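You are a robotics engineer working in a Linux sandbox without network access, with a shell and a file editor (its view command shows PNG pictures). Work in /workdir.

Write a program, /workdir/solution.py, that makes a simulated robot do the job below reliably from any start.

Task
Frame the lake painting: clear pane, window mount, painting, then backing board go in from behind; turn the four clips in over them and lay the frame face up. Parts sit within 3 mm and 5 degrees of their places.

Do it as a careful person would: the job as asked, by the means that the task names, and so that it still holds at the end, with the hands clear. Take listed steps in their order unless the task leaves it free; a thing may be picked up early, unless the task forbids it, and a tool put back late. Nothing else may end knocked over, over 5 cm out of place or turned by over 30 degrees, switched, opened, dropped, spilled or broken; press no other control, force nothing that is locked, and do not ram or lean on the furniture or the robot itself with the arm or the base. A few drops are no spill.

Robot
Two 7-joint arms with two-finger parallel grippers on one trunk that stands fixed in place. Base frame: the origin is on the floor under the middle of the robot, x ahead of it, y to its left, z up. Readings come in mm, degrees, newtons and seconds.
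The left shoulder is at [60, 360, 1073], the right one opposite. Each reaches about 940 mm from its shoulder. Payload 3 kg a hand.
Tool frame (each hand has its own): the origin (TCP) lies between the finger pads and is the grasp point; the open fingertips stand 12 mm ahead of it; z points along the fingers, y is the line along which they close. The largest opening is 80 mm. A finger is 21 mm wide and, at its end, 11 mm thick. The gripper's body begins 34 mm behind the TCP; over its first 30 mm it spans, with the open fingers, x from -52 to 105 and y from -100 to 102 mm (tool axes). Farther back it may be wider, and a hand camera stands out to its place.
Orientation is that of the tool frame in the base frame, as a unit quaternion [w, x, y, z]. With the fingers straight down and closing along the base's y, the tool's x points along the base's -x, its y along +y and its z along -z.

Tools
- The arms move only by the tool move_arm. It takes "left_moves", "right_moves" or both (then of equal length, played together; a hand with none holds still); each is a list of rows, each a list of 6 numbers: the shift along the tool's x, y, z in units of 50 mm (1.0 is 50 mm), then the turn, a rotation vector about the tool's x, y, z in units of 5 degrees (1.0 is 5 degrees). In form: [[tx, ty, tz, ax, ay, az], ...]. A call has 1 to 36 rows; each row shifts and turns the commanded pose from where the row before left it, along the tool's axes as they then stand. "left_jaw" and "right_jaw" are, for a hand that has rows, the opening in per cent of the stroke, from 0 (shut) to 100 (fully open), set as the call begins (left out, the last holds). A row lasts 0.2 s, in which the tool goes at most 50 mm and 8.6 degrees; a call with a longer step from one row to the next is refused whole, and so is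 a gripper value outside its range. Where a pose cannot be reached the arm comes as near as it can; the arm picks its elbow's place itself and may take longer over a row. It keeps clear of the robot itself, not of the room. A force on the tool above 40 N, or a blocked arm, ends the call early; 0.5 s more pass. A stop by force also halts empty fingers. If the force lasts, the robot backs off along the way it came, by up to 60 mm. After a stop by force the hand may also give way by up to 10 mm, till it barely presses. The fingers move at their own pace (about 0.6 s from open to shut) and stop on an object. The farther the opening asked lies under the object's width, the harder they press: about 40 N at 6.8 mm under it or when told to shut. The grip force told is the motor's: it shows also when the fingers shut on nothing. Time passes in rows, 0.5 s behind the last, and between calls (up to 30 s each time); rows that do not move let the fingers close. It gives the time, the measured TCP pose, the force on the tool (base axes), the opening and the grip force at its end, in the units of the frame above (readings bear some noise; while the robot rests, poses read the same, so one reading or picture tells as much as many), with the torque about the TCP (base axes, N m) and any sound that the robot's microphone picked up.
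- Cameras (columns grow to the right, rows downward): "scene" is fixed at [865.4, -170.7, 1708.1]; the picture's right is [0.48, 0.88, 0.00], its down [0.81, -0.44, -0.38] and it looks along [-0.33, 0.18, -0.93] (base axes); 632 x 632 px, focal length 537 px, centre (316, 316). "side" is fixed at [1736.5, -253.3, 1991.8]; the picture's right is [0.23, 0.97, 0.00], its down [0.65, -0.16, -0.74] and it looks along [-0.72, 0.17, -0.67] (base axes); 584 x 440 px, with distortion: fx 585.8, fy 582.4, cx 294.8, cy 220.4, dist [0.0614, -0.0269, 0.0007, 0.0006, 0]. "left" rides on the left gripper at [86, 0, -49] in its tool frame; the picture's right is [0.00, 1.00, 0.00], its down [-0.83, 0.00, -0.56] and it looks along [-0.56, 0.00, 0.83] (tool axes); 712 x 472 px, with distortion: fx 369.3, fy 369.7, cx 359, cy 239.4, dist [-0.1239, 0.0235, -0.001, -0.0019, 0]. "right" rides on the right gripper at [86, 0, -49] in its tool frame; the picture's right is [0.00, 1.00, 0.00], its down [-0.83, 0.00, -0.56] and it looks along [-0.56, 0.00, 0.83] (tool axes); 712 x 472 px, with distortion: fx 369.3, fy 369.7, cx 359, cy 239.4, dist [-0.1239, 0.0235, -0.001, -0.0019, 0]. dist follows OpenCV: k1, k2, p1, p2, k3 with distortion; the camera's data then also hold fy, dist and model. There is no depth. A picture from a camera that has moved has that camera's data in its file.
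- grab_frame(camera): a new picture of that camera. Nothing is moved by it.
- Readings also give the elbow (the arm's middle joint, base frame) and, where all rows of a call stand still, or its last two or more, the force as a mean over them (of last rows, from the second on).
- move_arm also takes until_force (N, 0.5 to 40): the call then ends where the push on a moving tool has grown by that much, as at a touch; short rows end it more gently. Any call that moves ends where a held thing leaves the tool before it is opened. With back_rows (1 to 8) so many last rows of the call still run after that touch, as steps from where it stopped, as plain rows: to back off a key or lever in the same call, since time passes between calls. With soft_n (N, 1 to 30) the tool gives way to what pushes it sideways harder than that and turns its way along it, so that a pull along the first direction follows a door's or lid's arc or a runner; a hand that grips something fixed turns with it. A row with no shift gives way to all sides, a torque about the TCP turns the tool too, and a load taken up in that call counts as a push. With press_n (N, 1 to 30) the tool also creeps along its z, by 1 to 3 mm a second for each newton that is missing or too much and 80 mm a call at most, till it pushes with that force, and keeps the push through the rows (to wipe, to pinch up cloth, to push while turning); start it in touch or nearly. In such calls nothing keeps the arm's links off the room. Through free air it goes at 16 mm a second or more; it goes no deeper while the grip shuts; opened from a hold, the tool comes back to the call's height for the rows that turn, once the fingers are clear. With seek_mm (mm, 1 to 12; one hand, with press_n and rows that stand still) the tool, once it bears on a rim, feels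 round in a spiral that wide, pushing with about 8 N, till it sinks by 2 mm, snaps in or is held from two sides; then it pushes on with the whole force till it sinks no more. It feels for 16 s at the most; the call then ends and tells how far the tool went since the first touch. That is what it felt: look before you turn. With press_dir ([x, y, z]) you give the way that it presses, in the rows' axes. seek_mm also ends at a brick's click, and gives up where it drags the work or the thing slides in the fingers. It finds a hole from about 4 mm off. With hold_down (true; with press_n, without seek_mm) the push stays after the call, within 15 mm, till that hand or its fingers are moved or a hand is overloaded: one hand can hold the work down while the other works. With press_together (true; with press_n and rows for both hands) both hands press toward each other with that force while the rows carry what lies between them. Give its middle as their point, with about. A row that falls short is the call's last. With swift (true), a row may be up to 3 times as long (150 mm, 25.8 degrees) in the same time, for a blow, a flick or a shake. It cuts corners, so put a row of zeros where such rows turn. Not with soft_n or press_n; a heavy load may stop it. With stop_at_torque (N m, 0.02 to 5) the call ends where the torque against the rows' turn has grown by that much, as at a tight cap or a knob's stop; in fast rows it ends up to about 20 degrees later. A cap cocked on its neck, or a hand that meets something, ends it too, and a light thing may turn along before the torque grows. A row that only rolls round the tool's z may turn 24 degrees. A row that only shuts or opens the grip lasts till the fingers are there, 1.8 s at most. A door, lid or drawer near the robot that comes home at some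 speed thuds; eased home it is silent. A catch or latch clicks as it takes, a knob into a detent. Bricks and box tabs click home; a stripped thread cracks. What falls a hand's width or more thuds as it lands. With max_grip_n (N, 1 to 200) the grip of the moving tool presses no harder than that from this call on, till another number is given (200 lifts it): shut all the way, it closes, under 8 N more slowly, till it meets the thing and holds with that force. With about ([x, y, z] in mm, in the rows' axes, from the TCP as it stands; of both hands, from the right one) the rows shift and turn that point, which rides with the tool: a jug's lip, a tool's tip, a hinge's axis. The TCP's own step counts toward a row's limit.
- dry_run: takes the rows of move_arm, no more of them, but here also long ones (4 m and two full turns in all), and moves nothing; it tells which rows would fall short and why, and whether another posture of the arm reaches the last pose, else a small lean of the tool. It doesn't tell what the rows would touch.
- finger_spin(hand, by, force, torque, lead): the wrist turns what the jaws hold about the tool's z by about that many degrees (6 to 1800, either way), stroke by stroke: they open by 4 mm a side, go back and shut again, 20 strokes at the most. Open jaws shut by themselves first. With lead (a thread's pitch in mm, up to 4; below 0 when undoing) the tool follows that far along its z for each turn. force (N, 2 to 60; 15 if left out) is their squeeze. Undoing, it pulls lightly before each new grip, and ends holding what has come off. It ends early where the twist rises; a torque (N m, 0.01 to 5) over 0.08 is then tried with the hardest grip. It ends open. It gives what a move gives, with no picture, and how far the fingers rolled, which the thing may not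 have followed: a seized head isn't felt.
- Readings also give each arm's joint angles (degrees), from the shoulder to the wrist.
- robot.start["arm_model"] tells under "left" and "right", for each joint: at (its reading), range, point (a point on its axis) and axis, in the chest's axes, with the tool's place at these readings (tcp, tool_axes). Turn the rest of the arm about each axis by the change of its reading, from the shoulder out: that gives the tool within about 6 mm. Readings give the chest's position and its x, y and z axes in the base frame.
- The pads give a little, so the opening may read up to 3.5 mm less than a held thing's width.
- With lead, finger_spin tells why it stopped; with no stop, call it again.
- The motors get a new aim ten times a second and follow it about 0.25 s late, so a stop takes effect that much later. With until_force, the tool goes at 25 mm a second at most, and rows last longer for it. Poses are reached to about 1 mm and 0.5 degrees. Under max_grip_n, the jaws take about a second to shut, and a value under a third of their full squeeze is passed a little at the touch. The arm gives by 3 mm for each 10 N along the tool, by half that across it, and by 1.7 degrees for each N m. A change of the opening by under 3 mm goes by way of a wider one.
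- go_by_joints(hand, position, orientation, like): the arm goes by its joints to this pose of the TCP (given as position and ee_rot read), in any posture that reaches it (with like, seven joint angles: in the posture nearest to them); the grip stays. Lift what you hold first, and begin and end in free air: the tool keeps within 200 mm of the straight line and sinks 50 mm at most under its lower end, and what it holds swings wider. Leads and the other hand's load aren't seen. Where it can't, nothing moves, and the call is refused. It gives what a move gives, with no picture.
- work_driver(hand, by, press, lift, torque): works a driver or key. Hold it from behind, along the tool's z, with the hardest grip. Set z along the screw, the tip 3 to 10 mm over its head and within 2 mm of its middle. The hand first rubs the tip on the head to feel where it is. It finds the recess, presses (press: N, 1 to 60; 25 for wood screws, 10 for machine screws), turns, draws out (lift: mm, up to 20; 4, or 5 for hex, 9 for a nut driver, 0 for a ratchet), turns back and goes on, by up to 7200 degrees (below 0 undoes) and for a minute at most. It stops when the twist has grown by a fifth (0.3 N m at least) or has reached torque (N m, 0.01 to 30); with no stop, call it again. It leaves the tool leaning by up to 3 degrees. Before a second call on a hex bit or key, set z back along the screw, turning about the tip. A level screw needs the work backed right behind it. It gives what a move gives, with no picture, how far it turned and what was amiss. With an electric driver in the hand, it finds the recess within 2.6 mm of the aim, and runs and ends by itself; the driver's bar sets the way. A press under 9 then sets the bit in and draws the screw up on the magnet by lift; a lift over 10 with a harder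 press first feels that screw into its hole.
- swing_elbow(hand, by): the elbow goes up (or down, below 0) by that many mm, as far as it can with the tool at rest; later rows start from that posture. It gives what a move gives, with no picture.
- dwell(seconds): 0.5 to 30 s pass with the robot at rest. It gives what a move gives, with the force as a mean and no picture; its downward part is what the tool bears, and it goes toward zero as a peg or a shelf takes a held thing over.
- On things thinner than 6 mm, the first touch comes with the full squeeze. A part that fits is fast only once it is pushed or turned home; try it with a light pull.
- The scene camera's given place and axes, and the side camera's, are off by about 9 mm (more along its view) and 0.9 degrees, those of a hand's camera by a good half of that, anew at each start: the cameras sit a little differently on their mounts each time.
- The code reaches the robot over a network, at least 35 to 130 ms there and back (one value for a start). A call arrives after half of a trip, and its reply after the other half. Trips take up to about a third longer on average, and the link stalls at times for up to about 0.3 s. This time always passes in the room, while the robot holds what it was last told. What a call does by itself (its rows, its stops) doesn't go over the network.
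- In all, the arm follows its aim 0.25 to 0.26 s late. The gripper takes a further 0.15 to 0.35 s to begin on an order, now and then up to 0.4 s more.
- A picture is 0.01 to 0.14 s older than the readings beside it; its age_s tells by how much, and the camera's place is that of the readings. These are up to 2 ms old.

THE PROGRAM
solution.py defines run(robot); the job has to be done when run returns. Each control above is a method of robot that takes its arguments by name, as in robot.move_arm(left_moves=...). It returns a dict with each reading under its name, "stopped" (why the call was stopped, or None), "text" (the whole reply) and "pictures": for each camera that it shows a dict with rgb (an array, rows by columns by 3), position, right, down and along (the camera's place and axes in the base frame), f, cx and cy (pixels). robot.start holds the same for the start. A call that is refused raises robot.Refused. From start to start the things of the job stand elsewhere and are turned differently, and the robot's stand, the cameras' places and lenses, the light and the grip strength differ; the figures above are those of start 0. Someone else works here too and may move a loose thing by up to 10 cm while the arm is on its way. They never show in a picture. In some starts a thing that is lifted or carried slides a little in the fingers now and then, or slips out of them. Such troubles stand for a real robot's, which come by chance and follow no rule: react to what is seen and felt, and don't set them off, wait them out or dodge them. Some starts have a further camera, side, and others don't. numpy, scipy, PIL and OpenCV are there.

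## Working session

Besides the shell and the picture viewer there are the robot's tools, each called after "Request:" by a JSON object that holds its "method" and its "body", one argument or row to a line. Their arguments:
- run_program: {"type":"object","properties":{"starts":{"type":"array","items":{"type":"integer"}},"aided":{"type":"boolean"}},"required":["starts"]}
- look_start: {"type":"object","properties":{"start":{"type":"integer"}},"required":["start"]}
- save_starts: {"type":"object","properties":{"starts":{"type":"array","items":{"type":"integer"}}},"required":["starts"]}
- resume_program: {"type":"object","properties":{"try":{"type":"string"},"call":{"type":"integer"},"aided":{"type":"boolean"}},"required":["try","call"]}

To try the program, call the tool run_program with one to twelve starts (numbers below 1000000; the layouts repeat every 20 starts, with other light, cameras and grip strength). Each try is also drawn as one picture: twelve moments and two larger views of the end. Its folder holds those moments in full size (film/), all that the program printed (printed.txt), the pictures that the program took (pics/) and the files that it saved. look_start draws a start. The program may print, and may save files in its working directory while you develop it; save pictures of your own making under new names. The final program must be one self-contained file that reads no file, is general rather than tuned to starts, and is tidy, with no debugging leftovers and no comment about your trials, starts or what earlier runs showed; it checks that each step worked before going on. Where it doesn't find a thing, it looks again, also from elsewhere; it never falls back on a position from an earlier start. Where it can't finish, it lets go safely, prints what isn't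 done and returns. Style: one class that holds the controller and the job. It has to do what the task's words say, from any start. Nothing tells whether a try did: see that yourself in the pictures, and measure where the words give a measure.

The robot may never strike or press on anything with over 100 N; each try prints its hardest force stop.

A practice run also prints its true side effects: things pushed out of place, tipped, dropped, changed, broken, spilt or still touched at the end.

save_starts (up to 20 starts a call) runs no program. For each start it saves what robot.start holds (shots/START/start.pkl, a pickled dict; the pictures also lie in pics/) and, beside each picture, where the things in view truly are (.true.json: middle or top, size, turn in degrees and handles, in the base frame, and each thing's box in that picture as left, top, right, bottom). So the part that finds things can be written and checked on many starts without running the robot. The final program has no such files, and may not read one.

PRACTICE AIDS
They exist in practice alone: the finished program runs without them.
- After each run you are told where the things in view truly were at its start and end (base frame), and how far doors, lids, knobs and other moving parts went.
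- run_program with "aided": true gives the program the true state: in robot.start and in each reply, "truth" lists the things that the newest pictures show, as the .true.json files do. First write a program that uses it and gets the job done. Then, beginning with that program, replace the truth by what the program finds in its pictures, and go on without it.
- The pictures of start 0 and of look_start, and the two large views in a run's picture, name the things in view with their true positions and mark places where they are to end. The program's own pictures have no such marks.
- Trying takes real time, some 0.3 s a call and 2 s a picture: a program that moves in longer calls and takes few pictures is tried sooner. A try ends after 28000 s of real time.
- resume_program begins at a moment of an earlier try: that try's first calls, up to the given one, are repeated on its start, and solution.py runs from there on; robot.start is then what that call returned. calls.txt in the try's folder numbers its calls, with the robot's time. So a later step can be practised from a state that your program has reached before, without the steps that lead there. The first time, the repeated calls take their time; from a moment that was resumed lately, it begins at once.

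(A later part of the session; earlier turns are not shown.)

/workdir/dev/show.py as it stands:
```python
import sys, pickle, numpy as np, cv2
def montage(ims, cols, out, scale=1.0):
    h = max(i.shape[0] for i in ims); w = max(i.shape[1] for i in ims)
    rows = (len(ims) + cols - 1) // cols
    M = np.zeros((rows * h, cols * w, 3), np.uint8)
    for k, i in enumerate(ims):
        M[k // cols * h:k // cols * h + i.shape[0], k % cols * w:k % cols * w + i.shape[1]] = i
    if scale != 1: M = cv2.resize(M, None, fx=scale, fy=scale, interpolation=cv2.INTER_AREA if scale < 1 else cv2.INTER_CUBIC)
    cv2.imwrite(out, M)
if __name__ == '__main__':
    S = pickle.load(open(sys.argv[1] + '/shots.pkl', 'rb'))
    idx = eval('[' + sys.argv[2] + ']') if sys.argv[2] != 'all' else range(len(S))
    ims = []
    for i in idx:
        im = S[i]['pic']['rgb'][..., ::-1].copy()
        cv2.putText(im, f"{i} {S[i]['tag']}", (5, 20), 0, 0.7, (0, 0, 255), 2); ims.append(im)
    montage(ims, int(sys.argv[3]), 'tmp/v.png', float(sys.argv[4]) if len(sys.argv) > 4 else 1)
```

```bash
cd /workdir && cat src/e_sheets.py
```

```text
    # ---- Laying the sheets in ----

    def floor(self):
        """The height above the table on which the next sheet comes to lie."""
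        return REBATE_FLOOR + sum(SHEETS[name] for name in self.seated)

    def leaning(self, y, z, slope=SLOPE):
        """The pose of a sheet that leans towards the robot, face down, with its foot at a place over the frame."""
        return self.frame @ shift(0, y, z) @ turn("x", 180 - slope) @ shift(y=SHEET[1])

    def pinch(self, offset, tilt, flip, inset=0.0, aside=0.0):
        """The tool's pose from the middle of an edge that it grips; y points out of the thing and z across it."""
        return shift(offset, -inset, -aside) @ turn("z", tilt) @ turn("x", 90) @ turn("z", flip)

    def cradle(self, hinge, length, angle, pitch, pinch):
        """The tool's pose at the near edge of a thing that stands at an angle on its far edge."""
        return hinge @ turn("x", -angle) @ shift(y=-length) @ turn("x", 180 + angle - pitch) @ pinch

    def ramp(self, offset, tilt, flip):
        """The way on which the lower finger lets a leaning sheet down, and then slips out from under it."""
        hinge = self.frame @ shift(0, REBATE[1], self.floor())
        last = np.degrees(np.arcsin((FRAME_HEIGHT + 12.5 - self.floor()) / (2 * SHEET[1])))
        way = [self.cradle(hinge, 2 * SHEET[1], SLOPE - 2 + k * (last + 2 - SLOPE), SLOPE,
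                           self.pinch(offset, tilt * (1 - k), flip, 4 - 12 * k, 12)) for k in np.linspace(0, 1, 7)]
        return way + [shift(*self.frame[:3, :3] @ step) @ way[-1] for step in ((0, -9, 2), (0, -20, 60))]

    def slalom(self, name):
        """Poses on a short way that takes an upright sheet round the others to the frame, or None."""
        start = inverse(self.frame) @ self.standing(name, 0)
        others = [(inverse(self.frame) @ self.standing(other, 0), (SHEET[0] + 6, SHEET[1], 12))
                  for other in self.slots if other != name]
        best = np.linspace((*start[:2, 3], yaw(start)), (0, HOVER[0], 0), 4)
        for spread in (70, 70, 40, 20, 10):
            ways = np.tile(best, (400, 1, 1))
            ways[1:, 1:3] += self.random.normal(0, spread, (399, 2, 3)) * (1, 1, 0.35)
            x, y, angle = np.linspace(ways[:, :-1], ways[:, 1:], 14, axis=2).reshape(400, -1, 3, 1).transpose(2, 0, 1, 3)
            along = np.linspace(-SHEET[0], SHEET[0], 13)
            feet = np.stack(np.broadcast_arrays(
                x + along * np.cos(np.radians(angle)), y + along * np.sin(np.radians(angle)), HOVER[1]), -1)
            lengths = np.linalg.norm(np.diff(feet, axis=1), axis=-1).sum(1).mean(1)
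            intrusions = np.maximum(0, 10 - self.room(feet, 0, others)).sum(1) if others else 0 * lengths
            index = np.argmin(lengths + 300 * (intrusions > 0) + 5 * intrusions)
            best = ways[index]
        if intrusions[index] > 0:
            return None
        return [self.frame @ shift(x, y, HOVER[1] + SHEET[1]) @ turn("xz", (90, angle)) for x, y, angle in best]

    def carries(self, name):
        """Ways for a sheet from its slot to above the frame: low ones round the others, and last one over them."""
        ends = shift(z=HOVER[1] - SLOT_FLOOR) @ self.standing(name, 0), self.leaning(*HOVER, 90)
        lean = [self.leaning(*HOVER, (90 + SLOPE) / 2), self.leaning(*HOVER)]
        for _ in range(4):
            way = self.slalom(name)
            if way:
                yield way + lean
        yield [ends[0], *(shift(z=2 * SHEET[1] - 15) @ pose for pose in ends), ends[1], *lean]

    def approach(self, name):
        """Brings a hand over a standing sheet, turned so that it can do all the rest. Gives hand, grip and carry.

        Where no hand can, it gives None.
        """
        upright = self.standing(name, 0)
        bites = [bite for bite in BITES if name != "window mount" or bite <= BORDER_BITE]
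        grips = [(side * offset, side * tilt, flip, bite) for side in (-1, 1) for offset, tilt in PINCHES
                 for flip in (0, 180) for bite in bites]
        grips = [grip for grip in grips if self.room(place(shift(y=SHEET[1]) @ self.pinch(*grip), HAND_BALLS[:, :3]),
                                                     HAND_BALLS[:, 3], [(np.eye(4), (*SHEET, 2))]) > 2.5]
        costs = [abs(offset) + abs(tilt) + 12 * (offset * (90 - flip) > 0) - 3 * bite for offset, tilt, flip, bite in grips]
        for carry in self.carries(name):
            ways = []
            for grip in grips:
                hold = shift(y=SHEET[1]) @ self.pinch(*grip)
                sheets = [upright, *carry, self.leaning(REBATE[1], self.floor())]
                ways.append([shift(z=25 + grip[3]) @ upright @ hold @ shift(z=-35), *(sheet @ hold for sheet in sheets),
                             *self.ramp(*grip[:3])[3::3]])
            choice = self.try_reach(ways, costs, but=name)
            if choice:
                return choice[0], grips[choice[1]], carry
        return None

    def drag(self, hand, spot, by, force):
        """Presses the fingertips on a spot and draws what lies there along. Spot and way are in the frame's axes."""
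        hand, (start, end) = self.fingertips([spot, np.add(spot, by)], hand)
        self.feel(hand, start, 3.5, 2.5)
        touching = self.tool(hand)
        self.move(hand, end @ inverse(start) @ touching, step=1.5, press_n=force, press_dir=(-touching[2, :3]).tolist())
        self.lift(hand, 60)

    def draw_block(self, hand):
        """Draws a block that is out of reach towards the hand's shoulder, but not close to the table's edge."""
        self.find_edge(hand)
        spot = place(inverse(self.edge) @ self.blocks[hand], (0, 11 - BLOCK[1], BLOCK_HEIGHT))
        by = (place(inverse(self.edge), self.arms[hand]["points"][0]) - spot) * (1, 1, 0)
        by *= 30 / np.linalg.norm(by)
        by[1] = max(by[1], min(0, 25 - spot[1]))
        start, end = place(inverse(self.frame) @ self.edge, [spot, spot + by])
        self.note("draw block", spot, by)  # DEV
        self.drag(hand, start, end - start, 8)

    def still_stands(self, view, side):
        """Whether a block's edges show where they are expected."""
        for name in self.slots:
            if name != "clear pane":
                self.hide(view, place(self.standing(name) @ shift(z=-2), box(*SHEET + 2, 4)))
        top = self.blocks[side] @ shift(z=BLOCK_HEIGHT)
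        axis, _, _, _, weight = self.trace(view, top, BLOCK, 3.5, BLOCK_HEIGHT).T
        self.note("stands", axis, weight, show=(view, top, BLOCK, np.zeros((0, 3))))  # DEV
        return len(axis) > 0 and all(np.mean(weight[axis == k] > 0) >= 0.5 for k in set(axis))

    def pick(self, name):
        """Grips a standing sheet by its top edge, once its block is seen to stand where it stood."""
        side = self.slots[name][0]
        for _ in range(5):
            choice = self.approach(name)
            if choice is None:
                self.draw_block(side)
                self.find_block(side)
                continue
            hand, grip, carry = choice
            self.open(hand, 50)
            if not self.still_stands(self.snap(hand), side):
                self.lift(hand, 60)
                self.find_block(side)
                continue
            gripping = self.standing(name, 0) @ shift(y=SHEET[1]) @ self.pinch(*grip)
            self.go(hand, shift(z=25 + grip[3]) @ gripping, jaw=32)
            if not self.feel(hand, gripping, 4, 5):
                self.home_in(hand, gripping, within=(0.8, 0.8, 0.8))
                self.grip(hand, 0)
                self.note("picked", name, hand, grip, self.gap(hand), self.readings[hand + "_grasp_force"])  # DEV
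                if self.holds(hand, most=4.5):
                    return hand, grip, carry, inverse(self.standing(name, 0)) @ gripping
                self.grip(hand, 32)
            self.lift(hand, 100)
            self.find_block(side)
        raise RuntimeError(f"the {name} is not to be had from its slot")

    def watch(self, hand, hold, name):
        """Measures the frame and the held sheet in one picture of the other hand. Gives the true hold, or None."""
        view = self.snap(OTHER[hand])
        sheet = self.tool(hand) @ inverse(hold)
        roughs = [self.search(view, sheet, SHEET, reach, np.arange(-angle, angle + 1), 1)[0]
                  for reach, angle in ((3, 2), (8, 6), (16, 12), (32, 20), (55, 32))]
        glass = name == "clear pane"
        outline = SHEET - 0.9 if glass else SHEET + 0.6
        fits = [self.fit(view, rough, outline, (4, 2.5, 2), glass=glass) for rough in [sheet, *roughs]]
        seen, shown, share = max(fits, key=lambda fit: fit[2] - min(0.2, apart(fit[0], sheet)[0] / 100))  # DEV
        self.note("sheet", (inverse(sheet) @ seen)[:2, 3], yaw(inverse(sheet) @ seen), share, len(shown), share, show=(view, seen, SHEET, shown))  # DEV
        seen, _, share = max(fits, key=lambda fit: fit[2] - min(0.2, apart(fit[0], sheet)[0] / 100))
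        self.hide(view, place(seen, box(*SHEET + 6, 0)))
        found = self.sight_frame(view, self.frame)
        if found:
            self.frame = found[0]
        return inverse(seen) @ self.tool(hand) if found and share > 0.58 else None

    def observe(self, hand, hold, tried):
        """Brings the other hand's camera to a new place that shows the frame and most of the held sheet over it."""
        side = 1 if hand == "left" else -1
        eyes = np.array([(x * side, y, z) for x in (0, 60, 130, 200)
                         for y, z in ((80, 270), (130, 255), (180, 230), (60, 340), (130, 330), (20, 380))])
        spot, sheet = self.frame @ shift(0, 15, 40), self.leaning(REBATE[1] - 11, FRAME_HEIGHT + 7)
        rim = place(sheet, SHEET_POINTS[(abs(SHEET_POINTS[:, :2]) == SHEET).any(1)])
        sights = np.linspace(rim, place(spot, eyes)[:, None], 16)[..., None, :]
        distances = np.linalg.norm(sights - place(sheet @ hold, HAND_BALLS[:, :3]), axis=-1)
        hidden = (distances < HAND_BALLS[:, 3]).any((0, 3)).mean(1)
        costs = 150 * hidden + np.linalg.norm(eyes - (0, 100, 260), axis=1) / 8
        costs += sum(np.maximum(0, 90 - np.linalg.norm(eyes - eye, axis=1)) for eye in tried)
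        index = self.reach(self.viewpoints(spot, eyes)[0], np.repeat(costs, len(ROLLS)), [OTHER[hand]])[1]
        self.note("observe", eyes[index // 12], hidden[index // 12], hidden.min())  # DEV
        self.open(OTHER[hand])
        return eyes[index // len(ROLLS)]

    def convey(self, hand, way):
        """Carries a sheet low over the table; where its foot catches, it goes on higher. Tells whether it is still held."""
        poses = filled([[self.tool(hand), *way]], 20, 4)[0][1:]
        for _ in range(3):
            if self.move(hand, *poses, until_force=LIGHT_TOUCH) or not self.holds(hand):
                return self.holds(hand)
            reached = np.argmin([sum(apart(self.tool(hand), pose)) for pose in poses])
            self.note("caught", reached, len(poses), self.gap(hand))  # DEV
            poses = shift(z=HOVER[1]) @ poses[reached:]
            if not self.carry(hand, shift(z=HOVER[1]) @ self.tool(hand), step=10):
                return False
        raise RuntimeError("the sheet keeps catching on its way")

    def hover(self, hand, hold):
        """Takes the held sheet straight up till it clears the clips, then to its place over the frame."""
        lowest = place(self.tool(hand) @ inverse(hold), SHEET_POINTS)[:, 2].min() - self.table
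        risen = shift(z=max(0, HOVER[1] - lowest)) @ self.tool(hand)
        return self.carry(hand, risen, self.leaning(*HOVER) @ hold, step=10)

    def lower_in(self, hand, hold, name):
        """Stands the held sheet's foot in the rebate, against the far wall. Tells whether that went smoothly."""
        slope, half = np.radians(SLOPE), SHEETS[name] / 2
        y, z = REBATE[1] - half * np.sin(slope), self.floor() + half * np.cos(slope)
        foot = place(inverse(hold), (0, -SHEET[1], 0))
        above, down = (self.leaning(y - 10, height) @ hold for height in (FRAME_HEIGHT + 4, z))
        self.home_in(hand, above, foot, (0.4, 1.5, 1.0))
        felt = self.feel(hand, shift(z=-5) @ down, 2, 1.5)
        early = place(self.tool(hand), foot)[2] - place(down, foot)[2]
        self.note("floor", felt, early, self.readings[hand + "_contact_force"])  # DEV
        if not felt or early > 3.2:
            return False
        free, home = (self.leaning(y + onward, z + early + 1.3) @ hold for onward in (-10, 1.2))
        self.move(hand, free, home, step=3)
        self.home_in(hand, home, foot, (1.0, 0.6, 1.0))
        self.note("wall", place(inverse(self.frame) @ self.tool(hand), foot) - (0, y, z + early), np.array(self.readings[hand + "_contact_force"]) @ self.frame[:3, :3])  # DEV
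        return self.holds(hand)

    def set_foot(self, hand, hold, name):
        """Aims the held sheet by the other hand's pictures and stands it in the rebate. Tells whether it is still held."""
        tried = []
        for _ in range(7):
            tried.append(self.observe(hand, hold, tried[-2:]))
            seen = self.watch(hand, hold, name)
            if seen is None:
                continue
            hold = seen
            if apart(self.tool(hand), self.leaning(*HOVER) @ hold)[0] > 30:
                self.retire(OTHER[hand])
            elif self.hover(hand, hold) and self.carry(hand, *[
                    self.leaning(REBATE[1] - 11, height) @ hold for height in (HOVER[1], FRAME_HEIGHT + 7)], step=10):
                seen = self.watch(hand, hold, name)
                if seen is not None and self.lower_in(hand, seen, name):
                    return True
                hold = hold if seen is None else seen
            if not (self.holds(hand) and self.hover(hand, hold)):
                return False
        if not self.holds(hand, least=0.7):
            return False
        raise RuntimeError(f"the {name} does not go into the rebate")

    def let_down(self, hand, grip):
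        ramp = self.ramp(*grip[:3])
        self.grip(hand, 8)
        self.move(hand, ramp[0], jaw=24)
        self.move(hand, *ramp[1:-2], step=6)
        self.move(hand, ramp[-2], step=1.5)
        self.move(hand, ramp[-1])

    def seat(self, hand, name):
        """Feels whether a sheet lies flat in the rebate, and draws it off the rim if it does not."""
        top, depth = self.floor() + SHEETS[name], FRAME_HEIGHT - self.floor()
        self.retire(OTHER[hand])
        for attempt in range(8):
            left, right = (self.probe((x, -42, top), hand) for x in (-68, 68))
            if max(abs(left), abs(right)) < 1.2:
                return True
            believed = self.frame
            self.find_frame(hand)
            if attempt and max(left, right) < 1.2:
                break
            if apart(believed, self.frame)[0] < 6 and max(left, right) >= 1.2:
                sideways = 6 * np.sign(left - right) * (abs(left - right) > 0.3 * depth)
                onwards = 8 if min(left, right) > 0.45 * depth else 0 if sideways else -5
                self.note("nudge", sideways, onwards)  # DEV
                self.drag(hand, (0, -50, top), (sideways, onwards, 0), 4)
                self.find_frame(hand)
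        return False

    def insert(self, name):
        """Takes a sheet from its slot and lays it into the frame. One that slips is sought there and in its slot."""
        slot = self.slots[name]
        for _ in range(4):
            hand, grip, carry, hold = self.pick(name)
            if (self.carry(hand, carry[0] @ hold, step=12) and self.convey(hand, [sheet @ hold for sheet in carry[1:]])
                    and self.set_foot(hand, hold, name)):
                self.let_down(hand, grip)
            else:
                self.note("slipped", show=(self.snap(hand), self.standing(name), SHEET, np.zeros((0, 3)))); self.snap("scene")  # DEV
                self.open(hand, 24)
                self.lift(hand, 70)
            del self.slots[name]
            if np.linalg.norm(place(inverse(self.frame), self.tool(hand)[:3, 3])[:2]) < 170 and self.seat(hand, name):
                self.seated.append(name)
                return
            self.slots[name] = slot
            self.find_block(slot[0])
        raise RuntimeError(f"the {name} keeps slipping out of the fingers")
```

```bash
cd /workdir && cat src/f_clips.py src/g_flip.py src/h_run.py; cat dev/build.sh; cat dev/ksim.py
```

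```text
    # ---- The clips ----

    def clip(self, name, angle=0.0):
        """A clip's pose on its pivot, x along its tongue, when that is an angle short of pointing inwards."""
        x, y = CLIPS[name]
        return self.frame @ shift(*PIVOTS * (x, y), FRAME_HEIGHT) @ turn("z", np.degrees(np.arctan2(-y, -x)) - angle)

    def clip_angle(self, view, name):
        """How far a clip still has to turn, by where its brass tongue shows; None if it does not show."""
        angles = np.arange(-180, 180, 1.0)
        spots = [(x, y, 1) for y in (-2.5, -1, 1, 2.5, -7, -5.5, 5.5, 7) for x in np.arange(10, 15.1)]
        colours, seen = self.sample(view, np.array([place(self.clip(name, angle), spots) for angle in angles]))
        brass = (colours @ (-1, 2, -1)) / (colours.sum(-1) + 20) + (colours[..., 1] + 5) / (colours[..., 0] + 5)
        contrast = gaussian_filter1d(brass[:, :24].mean(1) - brass[:, 24:].mean(1), 4, mode="wrap") * seen.all(1)
        self.note("clip", name, angles[contrast.argmax()], float(contrast.max()), seen.mean())  # DEV
        return angles[contrast.argmax()] if contrast.max() > 0.06 and seen.mean() > 0.95 else None

    def read_clips(self, hand):
        """Measures the frame's pose and the angles of its clips."""
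        angles, rolls = {}, []
        for _ in range(4):
            view = self.find_frame(hand, shunned=rolls)
            rolls.append(view["roll"])
            for name in CLIPS:
                if angles.get(name) is None:
                    angles[name] = self.clip_angle(view, name)
            if None not in angles.values():
                return angles
        raise RuntimeError("not all the clips can be seen")

    def lead_clip(self, poses):
        """Grips a clip by its fin and leads it through some poses. Gives the hand, or None if none can."""
        grips = list(itertools.product((0, 180), (0, -12, 12, -24, 24), (0, -5, 5)))
        ways = []
        for flip, tilt, lean in grips:
            stance = fingers_down(flip) @ turn("yx", (tilt, lean))
            tip = place(stance, box(10.5, TIP_THICKNESS + 8, TIP))[:, 2].min()
            way = [pose @ shift(z=3.2 - tip) @ stance for pose in poses]
            ways.append([shift(z=45) @ way[0], *way, shift(z=45) @ way[-1]])
        choice = self.try_reach(ways, [1.5 * abs(tilt) + 5 * abs(lean) for _, tilt, lean in grips])
        if choice is None:
            return None
        hand, way = choice[0], ways[choice[1]]
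        self.go(hand, shift(z=12) @ way[1], jaw=17)
        if not self.feel(hand, way[1], 4, 3):
            self.home_in(hand, way[1], within=(0.5, 0.5, 0.6))
            self.grip(hand, 0, max_grip_n=14)
            self.note("fin", hand, grips[choice[1]], self.gap(hand))  # DEV
            if self.holds(hand, 1.5, 6):
                self.move(hand, *way[2:-1], step=10, angle=6)
            self.grip(hand, 13, max_grip_n=200)
        self.lift(hand, 45)
        return hand

    def turn_clips(self):
        """Turns the clips in one by one, until all four are seen to point inwards."""
        hand = "left"
        for _ in range(10):
            angles = {name: angle for name, angle in self.read_clips(hand).items() if abs(angle) > 7}
            if not angles:
                self.clips_turned = True
                return
            for name, angle in angles.items():
                used = self.lead_clip([self.clip(name, angle * k) for k in np.linspace(1, 0, 5)])
                if used:
                    break
            else:
                used = self.pull_to_edge(hand)
            hand = used
        raise RuntimeError("the clips do not all turn in")

    # ---- Turning the frame over ----

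    def find_edge(self, hand):
        """Finds the table's near edge as the line where its grey gives way to the wooden floor."""
        rolls = []
        for _ in range(3):
            spot = self.frame @ shift(y=-80)
            view = self.aim(hand, spot, [np.add(eye, (0, 50, 0)) for eye in self.overhead(hand, spot, 380)], rolls)
            rolls.append(view["roll"])
            self.hide(view, place(self.frame, box(*FRAME + 3, FRAME_HEIGHT)))
            for block in self.blocks.values():
                self.hide(view, place(block, box(*BLOCK + 3, BLOCK_HEIGHT)))
            best = (0.0, None)
            for angle in np.arange(-30, 30.1, 0.5):
                area = self.frame @ turn("z", angle) @ shift(y=-150)
                colours, seen = self.flatten(view, area, (180, 150), 1.5)
                wood = cv2.blur(self.woodiness(colours, seen), (5, 1))
                steps = np.clip(wood[:-4] - wood[4:], 0, 0.25) * (seen[:-4] & seen[4:] & (wood[4:] < 0.15))
                scores = gaussian_filter1d(steps.mean(1), 1.5) / 0.25
                if scores.max() > best[0]:
                    best = (scores.max(), area @ shift(y=1.5 * (scores.argmax() + 2) - 150))
            self.note("edge", best[0], (inverse(self.frame) @ best[1])[1, 3], yaw(best[1]), show=(view, best[1], (180, 0), np.zeros((0, 3))))  # DEV
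            if best[0] > 0.2:
                self.edge = best[1]
                return
        raise RuntimeError("the table's edge cannot be seen")

    def find_berth(self):
        """Looks where the empty blocks now stand, and where the table ends."""
        for hand in HANDS[::-1]:
            self.find_block(hand)
        self.find_edge("left")

    def overhang(self):
        """How far the middle of the frame's near side stands out over the table's edge."""
        return -place(inverse(self.edge) @ self.frame, (0, -FRAME[1], 0))[1]

    def off_berth(self):
        """The shift that makes the frame stand out over the table's edge, with room to turn between the blocks."""
        left, right = (place(inverse(self.edge) @ self.blocks[hand], box(*BLOCK, 0))[:, 0] for hand in HANDS)
        along = place(inverse(self.edge), self.frame[:3, 3])[0]
        aside = np.clip(along, left.max() + FRAME[0] + 18, right.min() - FRAME[0] - 18) - along
        return self.frame[:3, 1] * (self.overhang() - OVERHANG) + self.edge[:3, 0] * aside

    def pull_to_edge(self, hand):
        """Draws the frame by its near clip to where it can be taken up. Gives the hand that did it."""
        fin = self.clip("near", self.read_clips(hand)["near"])
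        if abs(yaw(inverse(self.edge) @ self.frame)) > 30:
            raise RuntimeError("the frame lies too askew to be drawn to the table's edge")
        pull = shift(*self.off_berth())
        hand = self.lead_clip([fin, pull @ fin])
        if hand is None:
            raise RuntimeError("no hand can draw the frame to the table's edge")
        self.frame = pull @ self.frame
        return hand

    def flip_way(self, offset, flip, pitch, spin, depth):
        """The legs of the way that scoops the frame up, spins it upright just over the table and lets it down face up.

        Beside them, the frame's pose when it lies again, under its middle.
        """
        length, half = 2 * FRAME[1], FRAME_HEIGHT / 2
        hinge = self.frame @ shift(y=FRAME[1])
        scoop = [self.cradle(hinge, length, 0, pitch, self.pinch(offset, 0, flip, inset, 19)) for inset in (-45, DEEP)]
        scoop += [self.cradle(hinge, length, pitch * k, pitch, self.pinch(offset, 0, flip, DEEP, 25 + (half - 25) * k))
                  for k in np.linspace(0, 1, 6)]
        grip = self.pinch(offset, 0, flip, DEEP, half)
        rear = [self.cradle(hinge, length, angle, angle, grip) for angle in np.linspace(pitch, 62, 6)]

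        pivot = self.frame @ shift(y=self.overhang() - FRAME[1] + depth)
        swing = [self.cradle(pivot @ shift(0, y, SKIM), length, angle, angle, grip)
                 for y, angle in np.linspace((length - self.overhang() - depth, 62), (-half, 90), 4)]
        spin += yaw(inverse(pivot) @ self.edge)
        swing += [pivot @ turn("z", spin * k) @ inverse(pivot) @ swing[-1] for k in np.linspace(0, 1, 13)[1:]]
        lying, toe = pivot @ turn("z", spin + 180) @ shift(y=24 + FRAME[1] - depth), PIVOTS[1] + 8

        def on_toe(y, z, angle, pitch, across):
            foot = lying @ shift(0, y, z) @ turn("x", -angle) @ shift(z=FIN_HEIGHT) @ turn("x", angle)
            return self.cradle(foot, toe + FRAME[1], angle, pitch, self.pinch(-offset, 0, 180 - flip, DEEP, across / 2))

        swing += [on_toe(y, SKIM, angle, angle, FRAME_HEIGHT)
                  for y, angle in np.linspace((depth - 24 - FRAME[1] - half - FIN_HEIGHT, 90), (toe, 58), 4)[1:]]
        slope = np.radians(pitch)
        lowest = (TIP + DEEP) * np.sin(slope) + TIP_THICKNESS * np.cos(slope) + 2.5 - FIN_HEIGHT
        land = []
        for angle in np.r_[np.linspace(58, pitch, 6), np.linspace(pitch, np.degrees(lowest / length), 7)[1:]]:
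            skew = np.radians(max(0, pitch - angle))
            land.append(on_toe(toe, 0, angle, max(angle, pitch), FRAME_HEIGHT / np.cos(skew) + (TIP + DEEP) * np.tan(skew)))
        leave = [shift(*lying[:3, :3] @ step) @ land[-1] for step in ((0, 1, 3), (0, -22, 3), (0, -50, 50))]
        return scoop, rear, swing, land, leave, lying

    def scoop_up(self, hand, scoop):
        """Brings the lower finger under the frame's near side, raises that side and grips it. Tells whether it holds."""
        self.go(hand, scoop[0], step=20, jaw=50)
        self.home_in(hand, scoop[0], within=(1, 1, 1))
        top = self.frame @ shift(z=FRAME_HEIGHT); view = self.snap(hand); f, e, s = self.fit(view, top, FRAME, (4, 2.5), FRAME_HEIGHT); self.note("check", apart(f, top), s, show=(view, f, FRAME, e))  # DEV
        if self.feel(hand, scoop[1], 4, 5):
            self.move(hand, scoop[0])
            return False
        self.home_in(hand, scoop[1], within=(1, 0.8, 1))
        self.go(hand, *scoop[2:], step=8)
        self.grip(hand, 0)
        self.note("frame gripped", self.gap(hand), self.readings[hand + "_grasp_force"], self.readings[hand + "_contact_force"])  # DEV
        if self.holds(hand, FRAME_HEIGHT - 4, FRAME_HEIGHT + 2):
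            return True
        self.open(hand, 50)
        self.move(hand, *scoop[::-1], step=8)
        return False

    def lay_down(self, hand, land, leave):
        """Sets the held frame on its lower edge and lets it down in a light grip. Tells whether it was held till then."""
        self.feel(hand, land[0], 2, 2)
        early = self.tool(hand)[2, 3] - land[0][2, 3]
        self.note("landed", early)  # DEV
        steep = [shift(z=early * (1 - k / 6)) @ pose for k, pose in enumerate(land[:6])]
        if not (self.holds(hand) and self.carry(hand, *steep, step=12, angle=4)):
            return False
        self.move(hand, *land[6:], step=8, max_grip_n=14)
        self.note("low", self.gap(hand), self.readings[hand + "_grasp_force"])  # DEV
        if not self.holds(hand):
            return False
        self.move(hand, leave[0], jaw=self.gap(hand) + 7, max_grip_n=200)
        self.move(hand, leave[1], step=2.5)
        self.move(hand, leave[2])
        return True

    def flips(self):
        """Plans for turning the frame over, with their outlines and costs. A steep finger lets the frame slide off."""
        options = list(itertools.product((-20, 20), (0, 180), (22, 27, 33), (-180, 180, -169, 169), (140, 90)))
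        plans = [self.flip_way(*option) for option in options]
        ways = [[shift(z=70) @ scoop[0], *scoop[:2], scoop[-1], rear[-1], *swing[3:-3:3], land[0], land[5], land[-1], leave[-1]]
                for scoop, rear, swing, land, leave, _ in plans]
        return plans, ways, [(pitch - 22) ** 2 / 2 - abs(spin) - depth / 6 for _, _, pitch, spin, depth in options]

    def flip(self):
        """Turns the frame over once. Gives the hand that did it."""
        plans, ways, costs = self.flips()
        hand, index = self.reach(ways, costs, but="frame")
        options = list(itertools.product((-20, 20), (0, 180), (22, 27, 33), (-180, 180, -169, 169), (140, 90)))  # DEV
        scoop, rear, swing, land, leave, lying = plans[index]
        self.note("flip", hand, options[index], self.overhang())  # DEV
        if not self.scoop_up(hand, scoop):
            return hand
        if (self.carry(hand, *rear, step=12, angle=4) and self.carry(hand, *swing, step=20, angle=6)
                and self.lay_down(hand, land, leave)):
            self.frame = lying
        else:
            self.note("slipped frame"); self.snap(hand); self.snap("scene")  # DEV
            self.open(hand, 40)
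            self.move(hand, self.tool(hand) @ shift(z=-50), step=10)
            self.lift(hand, 60)
        return hand

    def shows_painting(self, view):
        """Whether the painting's blue sky shows in the frame's window."""
        around, seen = self.flatten(view, self.frame, (FRAME[0] + 40, FRAME[1] + 40), 4)
        window, inside = self.flatten(view, self.frame @ shift(z=FRAME_HEIGHT), (60, 38), 2)
        window = window[inside] / self.grey(around[seen])
        self.note("blue", np.mean(window[:, 2] > 1.08 * window[:, 0]), np.mean(window[:, 0] > 1.8 * window[:, 2]))  # DEV
        return np.mean(window[:, 2] > 1.08 * window[:, 0]) > 0.08

    def turn_over(self):
        """Lays the frame face up, and looks whether it does lie so."""
        hand = "left"
        for _ in range(8):
            if self.shows_painting(self.find_frame(hand)):
                self.face_up = True
                return
            hand = self.flip() if np.linalg.norm(self.off_berth()) < 6 else self.pull_to_edge(hand)
        raise RuntimeError("the frame does not come to lie face up")


    # ---- The job ----

    def left_to_do(self):
        steps = [f"the {name} is not in the frame" for name in SHEETS if name not in self.seated]
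        steps += ["the clips are not all turned in"] * (not self.clips_turned)
        return steps + ["the frame does not lie face up"] * (not self.face_up)

    def let_go(self, hand):
        """Sets down whatever the hand holds, opens it and takes it up."""
        if self.gap(hand) < FRAME_HEIGHT + 8 and self.readings[hand + "_grasp_force"] > 5 and self.gap(hand) > 0.35:
            self.feel(hand, shift(z=self.table + 35 - self.tool(hand)[2, 3]) @ self.tool(hand), 3, 5)
            self.grip(hand, self.gap(hand) + 20)
            self.move(hand, self.tool(hand) @ shift(z=-40), step=8)
        self.lift(hand, max(0, self.table + 220 - self.tool(hand)[2, 3]))

    def run(self):
        try:
            self.take_bearings()
            for name in SHEETS:
                self.insert(name)
            self.find_berth()
            self.turn_clips()
            self.turn_over()
            for hand in HANDS:
                self.retire(hand)
        except (RuntimeError, self.robot.Refused) as trouble:
            print(f"Stopped: {trouble}.")
            self.note(_traceback.format_exc())  # DEV
            for hand in HANDS:
                self.let_go(hand)
        print("Not done: " + "; ".join(self.left_to_do()) + "." if self.left_to_do() else "The painting is framed.")


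def run(robot):
    Framer(robot).run()
#!/bin/bash
# build.sh dev [extra.py] | final
cd /workdir
if [ "$1" = final ]; then cat src/[a-z]_*.py | grep -v '# DEV$' > solution.py
else cat src/[a-z]_*.py $2 dev/rec.py > solution.py; fi
python3 -m py_compile solution.py && wc -l solution.py
"""Kinematic stand-in: runs the whole plan on made-up layouts, with perfect sight."""
exec(open('dev/off.py').read())
VERBOSE=False
L=pickle.load(open('tmp/layouts.pkl','rb')); L[4]['edge']=[0,-170,yaw(L[4]['frame'])+2]
START=pickle.load(open('shots/0/start.pkl','rb'))
class Sim(Framer):
    def __init__(s,edge,frame,blocks):
        super().__init__(types.SimpleNamespace(start=START,Refused=KeyError)); s.true=dict(edge=edge,frame=frame,blocks=blocks); s.log=[]; s.flipped=False; s.angles={n:90. for n in CLIPS}; s.readings['stopped']=None
    def note(s,*a,show=None):
        if a[0] in('picked','flip','draw block'): s.log.append(' '.join(str(x) for x in (a[2:4] if a[0]=='picked' else a[:3])).replace(', ',','))
    def put(s,hand,q):
        s.readings[hand+'_joint angles']=q; T=s.links(hand,q[None])[0][0]; x,y,z,w=Rotation.from_matrix(T[:3,:3]).as_quat()
        s.readings[hand+'_position']=T[:3,3]; s.readings[hand+'_ee_rot']=[w,x,y,z]
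    def call(s,control,**k):
        if control=='go_by_joints': s.put(k['hand'],np.array(k['like']))
        return {'stopped':None}
    def in_reach(s,hand,way): return True
    def move(s,hand,*way,jaw=None,**k):
        q=s.joints(hand)[None]
        if jaw is not None: s.readings[hand+'_finger_gap']=jaw
        for p in filled([[s.tool(hand),*way]],40,20)[0][1:]: q,_=s.solve(hand,p[None],q,10)
        s.put(hand,q[0]); return True
    def home_in(s,*a,**k): pass
    def grip(s,hand,gap,**k): s.readings[hand+'_finger_gap']=gap or (18 if s.clips_turned else 2)
    def snap(s,c): return {}
    def survey(s):
        for h in HANDS: s.retire(h)
        s.frame=s.true['frame']
    def sight_frame(s,v,g,reach=0): return s.frame,None
    def adjust(s,h,v,k): return 0
    refit=adjust
    def sight_block(s,v,g,r): return min(s.true['blocks'].values(),key=lambda b:apart(b,g)[0]),True
    def likeness(s,v,hand,side): return np.eye(4)[{('left',-1):0,('right',-1):1,('left',1):2,('right',1):3}[hand,side]]
    def probe(s,spot,hand): super().probe(spot,hand); return 0
    def still_stands(s,*a): return True
    def watch(s,hand,hold,name): return hold
    def lower_in(s,hand,hold,name): s.move(hand,s.leaning(REBATE[1],s.floor())@hold); return True
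    def drag(s,hand,spot,by,force):
        super().drag(hand,spot,by,force); side='left' if spot[0]<0 else 'right'; s.true['blocks'][side]=shift(*s.frame[:3,:3]@by)@s.true['blocks'][side]
    def find_edge(s,hand):
        spot=s.frame@shift(y=-80); s.aim(hand,spot,[np.add(e,(0,50,0)) for e in s.overhead(hand,spot,380)]); s.edge=s.true['edge']
    def clip_angle(s,v,name): return s.angles[name]
    def lead_clip(s,poses):
        h=super().lead_clip(poses)
        if h and len(poses)==5: s.angles[min(CLIPS,key=lambda n:apart(s.clip(n),poses[-1])[0])]=0
        if len(poses)==2: s.log.append('pull')
        return h
    def fit(s,v,p,*a,**k): return p,[],1
    def lay_down(s,*a): s.flipped=True; return super().lay_down(*a)
    def shows_painting(s,v): return s.flipped
def layout(seed):
    r=np.random.default_rng(seed)
    while True:
        l=L[r.integers(20)]; f=l['frame']; E=f@shift(y=l['edge'][1])@turn('z',l['edge'][2]-yaw(f)); E=E@shift(inverse(E)[0,3]); E[2,3]=760
        x=(inverse(E)@f)[0,3]+r.uniform(-45,45); y=r.uniform(108,195)
        F=E@shift(x,y)@turn('z',r.uniform(-13,13))
        B={h:E@shift(x+sg*r.uniform(222,312),r.uniform(70,215))@turn('z',r.uniform(-37,37)) for h,sg in(('left',-1),('right',1))}
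        if any(np.min([np.linalg.norm(place(inverse(F),place(b,(u,v,0)))[:2].clip(-FRAME,FRAME)-place(inverse(F),place(b,(u,v,0)))[:2]) for u in(-89,0,89) for v in(-30,30)])<12 for b in B.values()): continue
        if max(min(np.linalg.norm(place(b,(0,22,0))[:2]-(60,sy)) for sy in(-360,360)) for b in [F,*B.values()])>870: continue
        if seed%4==3:
            M=np.diag([1.,-1,1,1]); N=np.diag([-1.,1,1,1]); E,F=M@E@N,M@F@N; B={OTHER[h]:M@b@N for h,b in B.items()}
        return E,F,B
if __name__=='__main__':
    for seed in eval(sys.argv[1]):
        E,F,B=layout(seed); S=Sim(E,F,B); t=time.time(); why_=''
        try:
            S.take_bearings()
            for n in SHEETS: S.insert(n)
            S.find_berth(); S.turn_clips(); S.turn_over()
        except RuntimeError as e:
            import traceback; why_='FAIL '+str(e)+' @'+'>'.join(f.name for f in traceback.extract_tb(e.__traceback__)[1:])
        print(seed,F[:2,3].round(),round(yaw(E)),'|'.join(S.log),why_,'%.0fs'%(time.time()-t),flush=True)
```

```bash
cd /workdir && nproc && dev/build.sh dev && cat dev/rec.py && cat dev/off.py && cat dev/sumry.py
```

```text
2
1452 solution.py


# ---------------- development recorder (not part of the final program) ----------------
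import pickle as _pickle, time as _time, traceback as _traceback
np.set_printoptions(precision=2, suppress=True, linewidth=200)
_LOG, _NOTES, _SHOWS = [], [], []


def _note(self, *a, show=None):
    line = f"[{len(_LOG)} t={self.readings.get('clock', 0):.0f}] " + " ".join(f"{x:.2f}" if isinstance(x, float) else str(x) for x in a)
    if show is not None:
        line += f" #{len(_SHOWS)}"
        view, pose, half, edges = show
        k = 1.5
        im = view['rgb'][..., ::-1] * (0.6 + 0.4 * view['free'][..., None])
        im = cv2.resize(im.astype(np.uint8), None, fx=k, fy=k, interpolation=cv2.INTER_CUBIC)
        c = np.array([(-1, -1), (1, -1), (1, 1), (-1, 1)]) * half
        for P, col, r in ((place(pose, np.c_[c, np.zeros(4)]), (0, 0, 255), 40), (np.asarray(edges)[:, :3], (0, 255, 0), 20)):
            if len(P):
                px, ok = self.project(view, P)
                for p in px[ok]:
                    cv2.circle(im, tuple(np.round(((p + .5) * k - .5) * 16).astype(int).tolist()), r, col, -1, cv2.LINE_AA, 4)
        cv2.putText(im, f"#{len(_SHOWS)} call {len(_LOG)} {a[0]}", (5, 25), 0, 0.9, (0, 255, 255), 2)
        _SHOWS.append(cv2.imencode('.jpg', im, [1, 90])[1])
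    _NOTES.append(line)


Framer.note = _note


class _Rec:
    def __init__(s, robot):
        s.r, s.start, s.Refused = robot, robot.start, robot.Refused

    def __getattr__(s, name):
        f = getattr(s.r, name)

        def g(**kw):
            try:
                o = f(**kw)
            except s.r.Refused as e:
                _LOG.append((name, kw, str(e)))
                _NOTES.append(f"[{len(_LOG)}] REFUSED {name} {str(e)[:200]}")
                raise
            _LOG.append((name, kw, o))
            if o.get('stopped'):
                _NOTES.append(f"[{len(_LOG)}]    stop {name}: {str(o['stopped'])[:110]}")
            return o
        return g


_run = run


def run(robot):
    try:
        _run(_Rec(robot))
    except Exception:
        _NOTES.append(_traceback.format_exc())
        print(_NOTES[-1][-600:])
    finally:
        _pickle.dump(dict(start=dict(robot.start), log=_LOG), open('rec.pkl', 'wb'))
        _pickle.dump(_SHOWS, open('shows.pkl', 'wb'))
        open('notes.txt', 'w').write("\n".join(_NOTES) + "\n")
import sys, pickle, types, numpy as np, cv2, glob, json, os, time
sys.path.insert(0, 'dev')
from show import montage
np.set_printoptions(precision=2, suppress=True, linewidth=170)
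src = ''.join(open(f).read() for f in sorted(glob.glob('src/[a-z]_*.py')))
exec(compile(src, 'built', 'exec'))
def framer(start):
    return Framer(types.SimpleNamespace(start=start))
def draw(F, view, im, pose, half, col=(0, 255, 0)):
    c = np.array([(-1, -1), (1, -1), (1, 1), (-1, 1), (-1, -1)]) * half
    P = np.vstack([np.linspace(c[i], c[i + 1], 12) for i in range(4)])
    px, ok = F.project(view, place(pose, np.c_[P, np.zeros(len(P))]))
    k = im.shape[1] / view['rgb'].shape[1]
    for p in px[ok]: cv2.circle(im, tuple(np.round(((p + .5) * k - .5) * 16).astype(int).tolist()), 16, col, -1, cv2.LINE_AA, 4)
def canvas(view, k=1):
    im = view['rgb'][..., ::-1] * (0.6 + 0.4 * view['free'][..., None])
    return cv2.resize(im.astype(np.uint8), None, fx=k, fy=k, interpolation=cv2.INTER_CUBIC)

Framer.note = lambda self, *a, show=None: print(*a) if VERBOSE else None
VERBOSE = True
def rdir(n): return glob.glob('runs/%03d_start%s' % (int(str(n).split('.')[0]), (str(n).split('.') + ['*'])[1]))[0]
def rec(n): return pickle.load(open(rdir(n) + '/rec.pkl', 'rb'))

def views(n):
    R = rec(n); F = framer(R['start']); V = []
    for k, (name, kw, o) in enumerate(R['log']):
        if isinstance(o, str): continue
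        if name == 'grab_frame':
            v = F.view(kw['camera'], o['pictures'][kw['camera']]); v.update(call=k + 1, truth=o.get('truth'), readings=dict(F.readings)); V.append(v)
        elif name != 'dry_run': F.readings.update(o)
    return F, V
def why(F, hand, way, but=None):
    W = filled([way], 30, 20)[0]; q, sp = F.solve(hand, np.array([W[0]] * 7), F.seeds(hand))
    for i in range(7):
        if sp[i] < 0: continue
        p = q[i:i + 1]; out = f'{hand} {p[0].round().astype(int)} '
        for k, w in enumerate(W):
            p2, s = F.solve(hand, w[None], p, 8); c = F.clearance(hand, p2, k > 0, but)
            if s[0] < 3 or c[0] < 3 or abs(p2 - p).max() > 70:
                m, r = F.balls(hand, p2); d = [F.room(m[:, j:j + 1], r[j:j + 1], F.obstacles(but))[0] for j in range(len(r) - 2)]
                out += f'dies {k}/{len(W)} spare {s[0]:.0f} clear {c[0]:.0f} ball {np.argmin(d)} {min(d):.0f} q {p2[0].round().astype(int)}'; break
            p = p2
        print(out)

def state(n, call=None):
    """The program's state when it asks for the call after `call`, as a Framer of the present source."""
    R = rec(n); log = list(R['log'][:call]); code = open(rdir(n) + '/solution.py').read()
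    code = code[:code.index('# ---------------- development recorder')]
    G = {'_traceback': __import__('traceback')}; exec(compile(code, 'old', 'exec'), G); box_ = []
    class End(BaseException): pass
    class Refused(Exception): pass
    class Rb:
        start = R['start']
        def __getattr__(s, name):
            def g(**kw):
                if not log: raise End
                was, _, o = log.pop(0); assert was == name, (was, name, len(log))
                if isinstance(o, str): raise Refused(o)
                return o
            return g
    Rb.Refused = Refused
    G['Framer'].note = lambda self, *a, show=None: box_.append(self) if not box_ else None
    try: G['run'](Rb())
    except End: pass
    F = framer(R['start']); F.__dict__.update({k: v for k, v in box_[0].__dict__.items() if k != 'robot'}); return F
import math,sys,glob,re
for d in sorted(glob.glob('runs/%s_*'%sys.argv[1])):
    L=open(d+'/notes.txt').read().splitlines(); out=[]
    for l in L:
        t=l.split('] ',1)[-1].strip()
        if t.startswith('picked'): g=eval(re.search(r'\(.*\)',t)[0]); out.append('|'+t.split('(')[0].split()[-1][0]+('t%d'%g[1] if g[1] else '')+'%d '%g[-1]+t.split()[-2][:3])
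        elif t.startswith('sheet'):
            v=[float(x) for x in re.findall(r'-?\d+\.?\d*',t)[:6]]
            if max(map(abs,v[:2]))>2.6 or abs(v[2])>1.2 or v[5]<0.6: a=math.radians(v[2]); px,py=g[0],63.5-g[-1]; out.append('S(%.0f %.0f %.0f° %.2f)'%(v[0]+px*math.cos(a)-py*math.sin(a)-px,v[1]+px*math.sin(a)+py*math.cos(a)-py,v[2],v[5]))
        elif t.startswith('floor'): out.append('f'+('' if 'True' in t else '!')+'%.1f'%float(t.split()[2]))
        elif t.startswith('caught'): out.append('CAUGHT%s/%s'%tuple(t.split()[1:3]))
        elif t.startswith(('nudge','TEST')): out.append(t[:52])
        elif t.startswith('probe'):
            v=float(t.split()[2])
            if abs(v)>0.7: out.append('P%.1f'%v)
        elif t.startswith(('landed','low ','flip ')): out.append(' '.join(t.split()[:2]) if t[0]=='l' else t[:6]+t[t.index('('):t.index(')')+1].replace(' ',''))
        elif t.startswith(('slipped','RuntimeError','REFUSED','dry')): out.append(t[:60])
    print(d[5:],' '.join(out))
```

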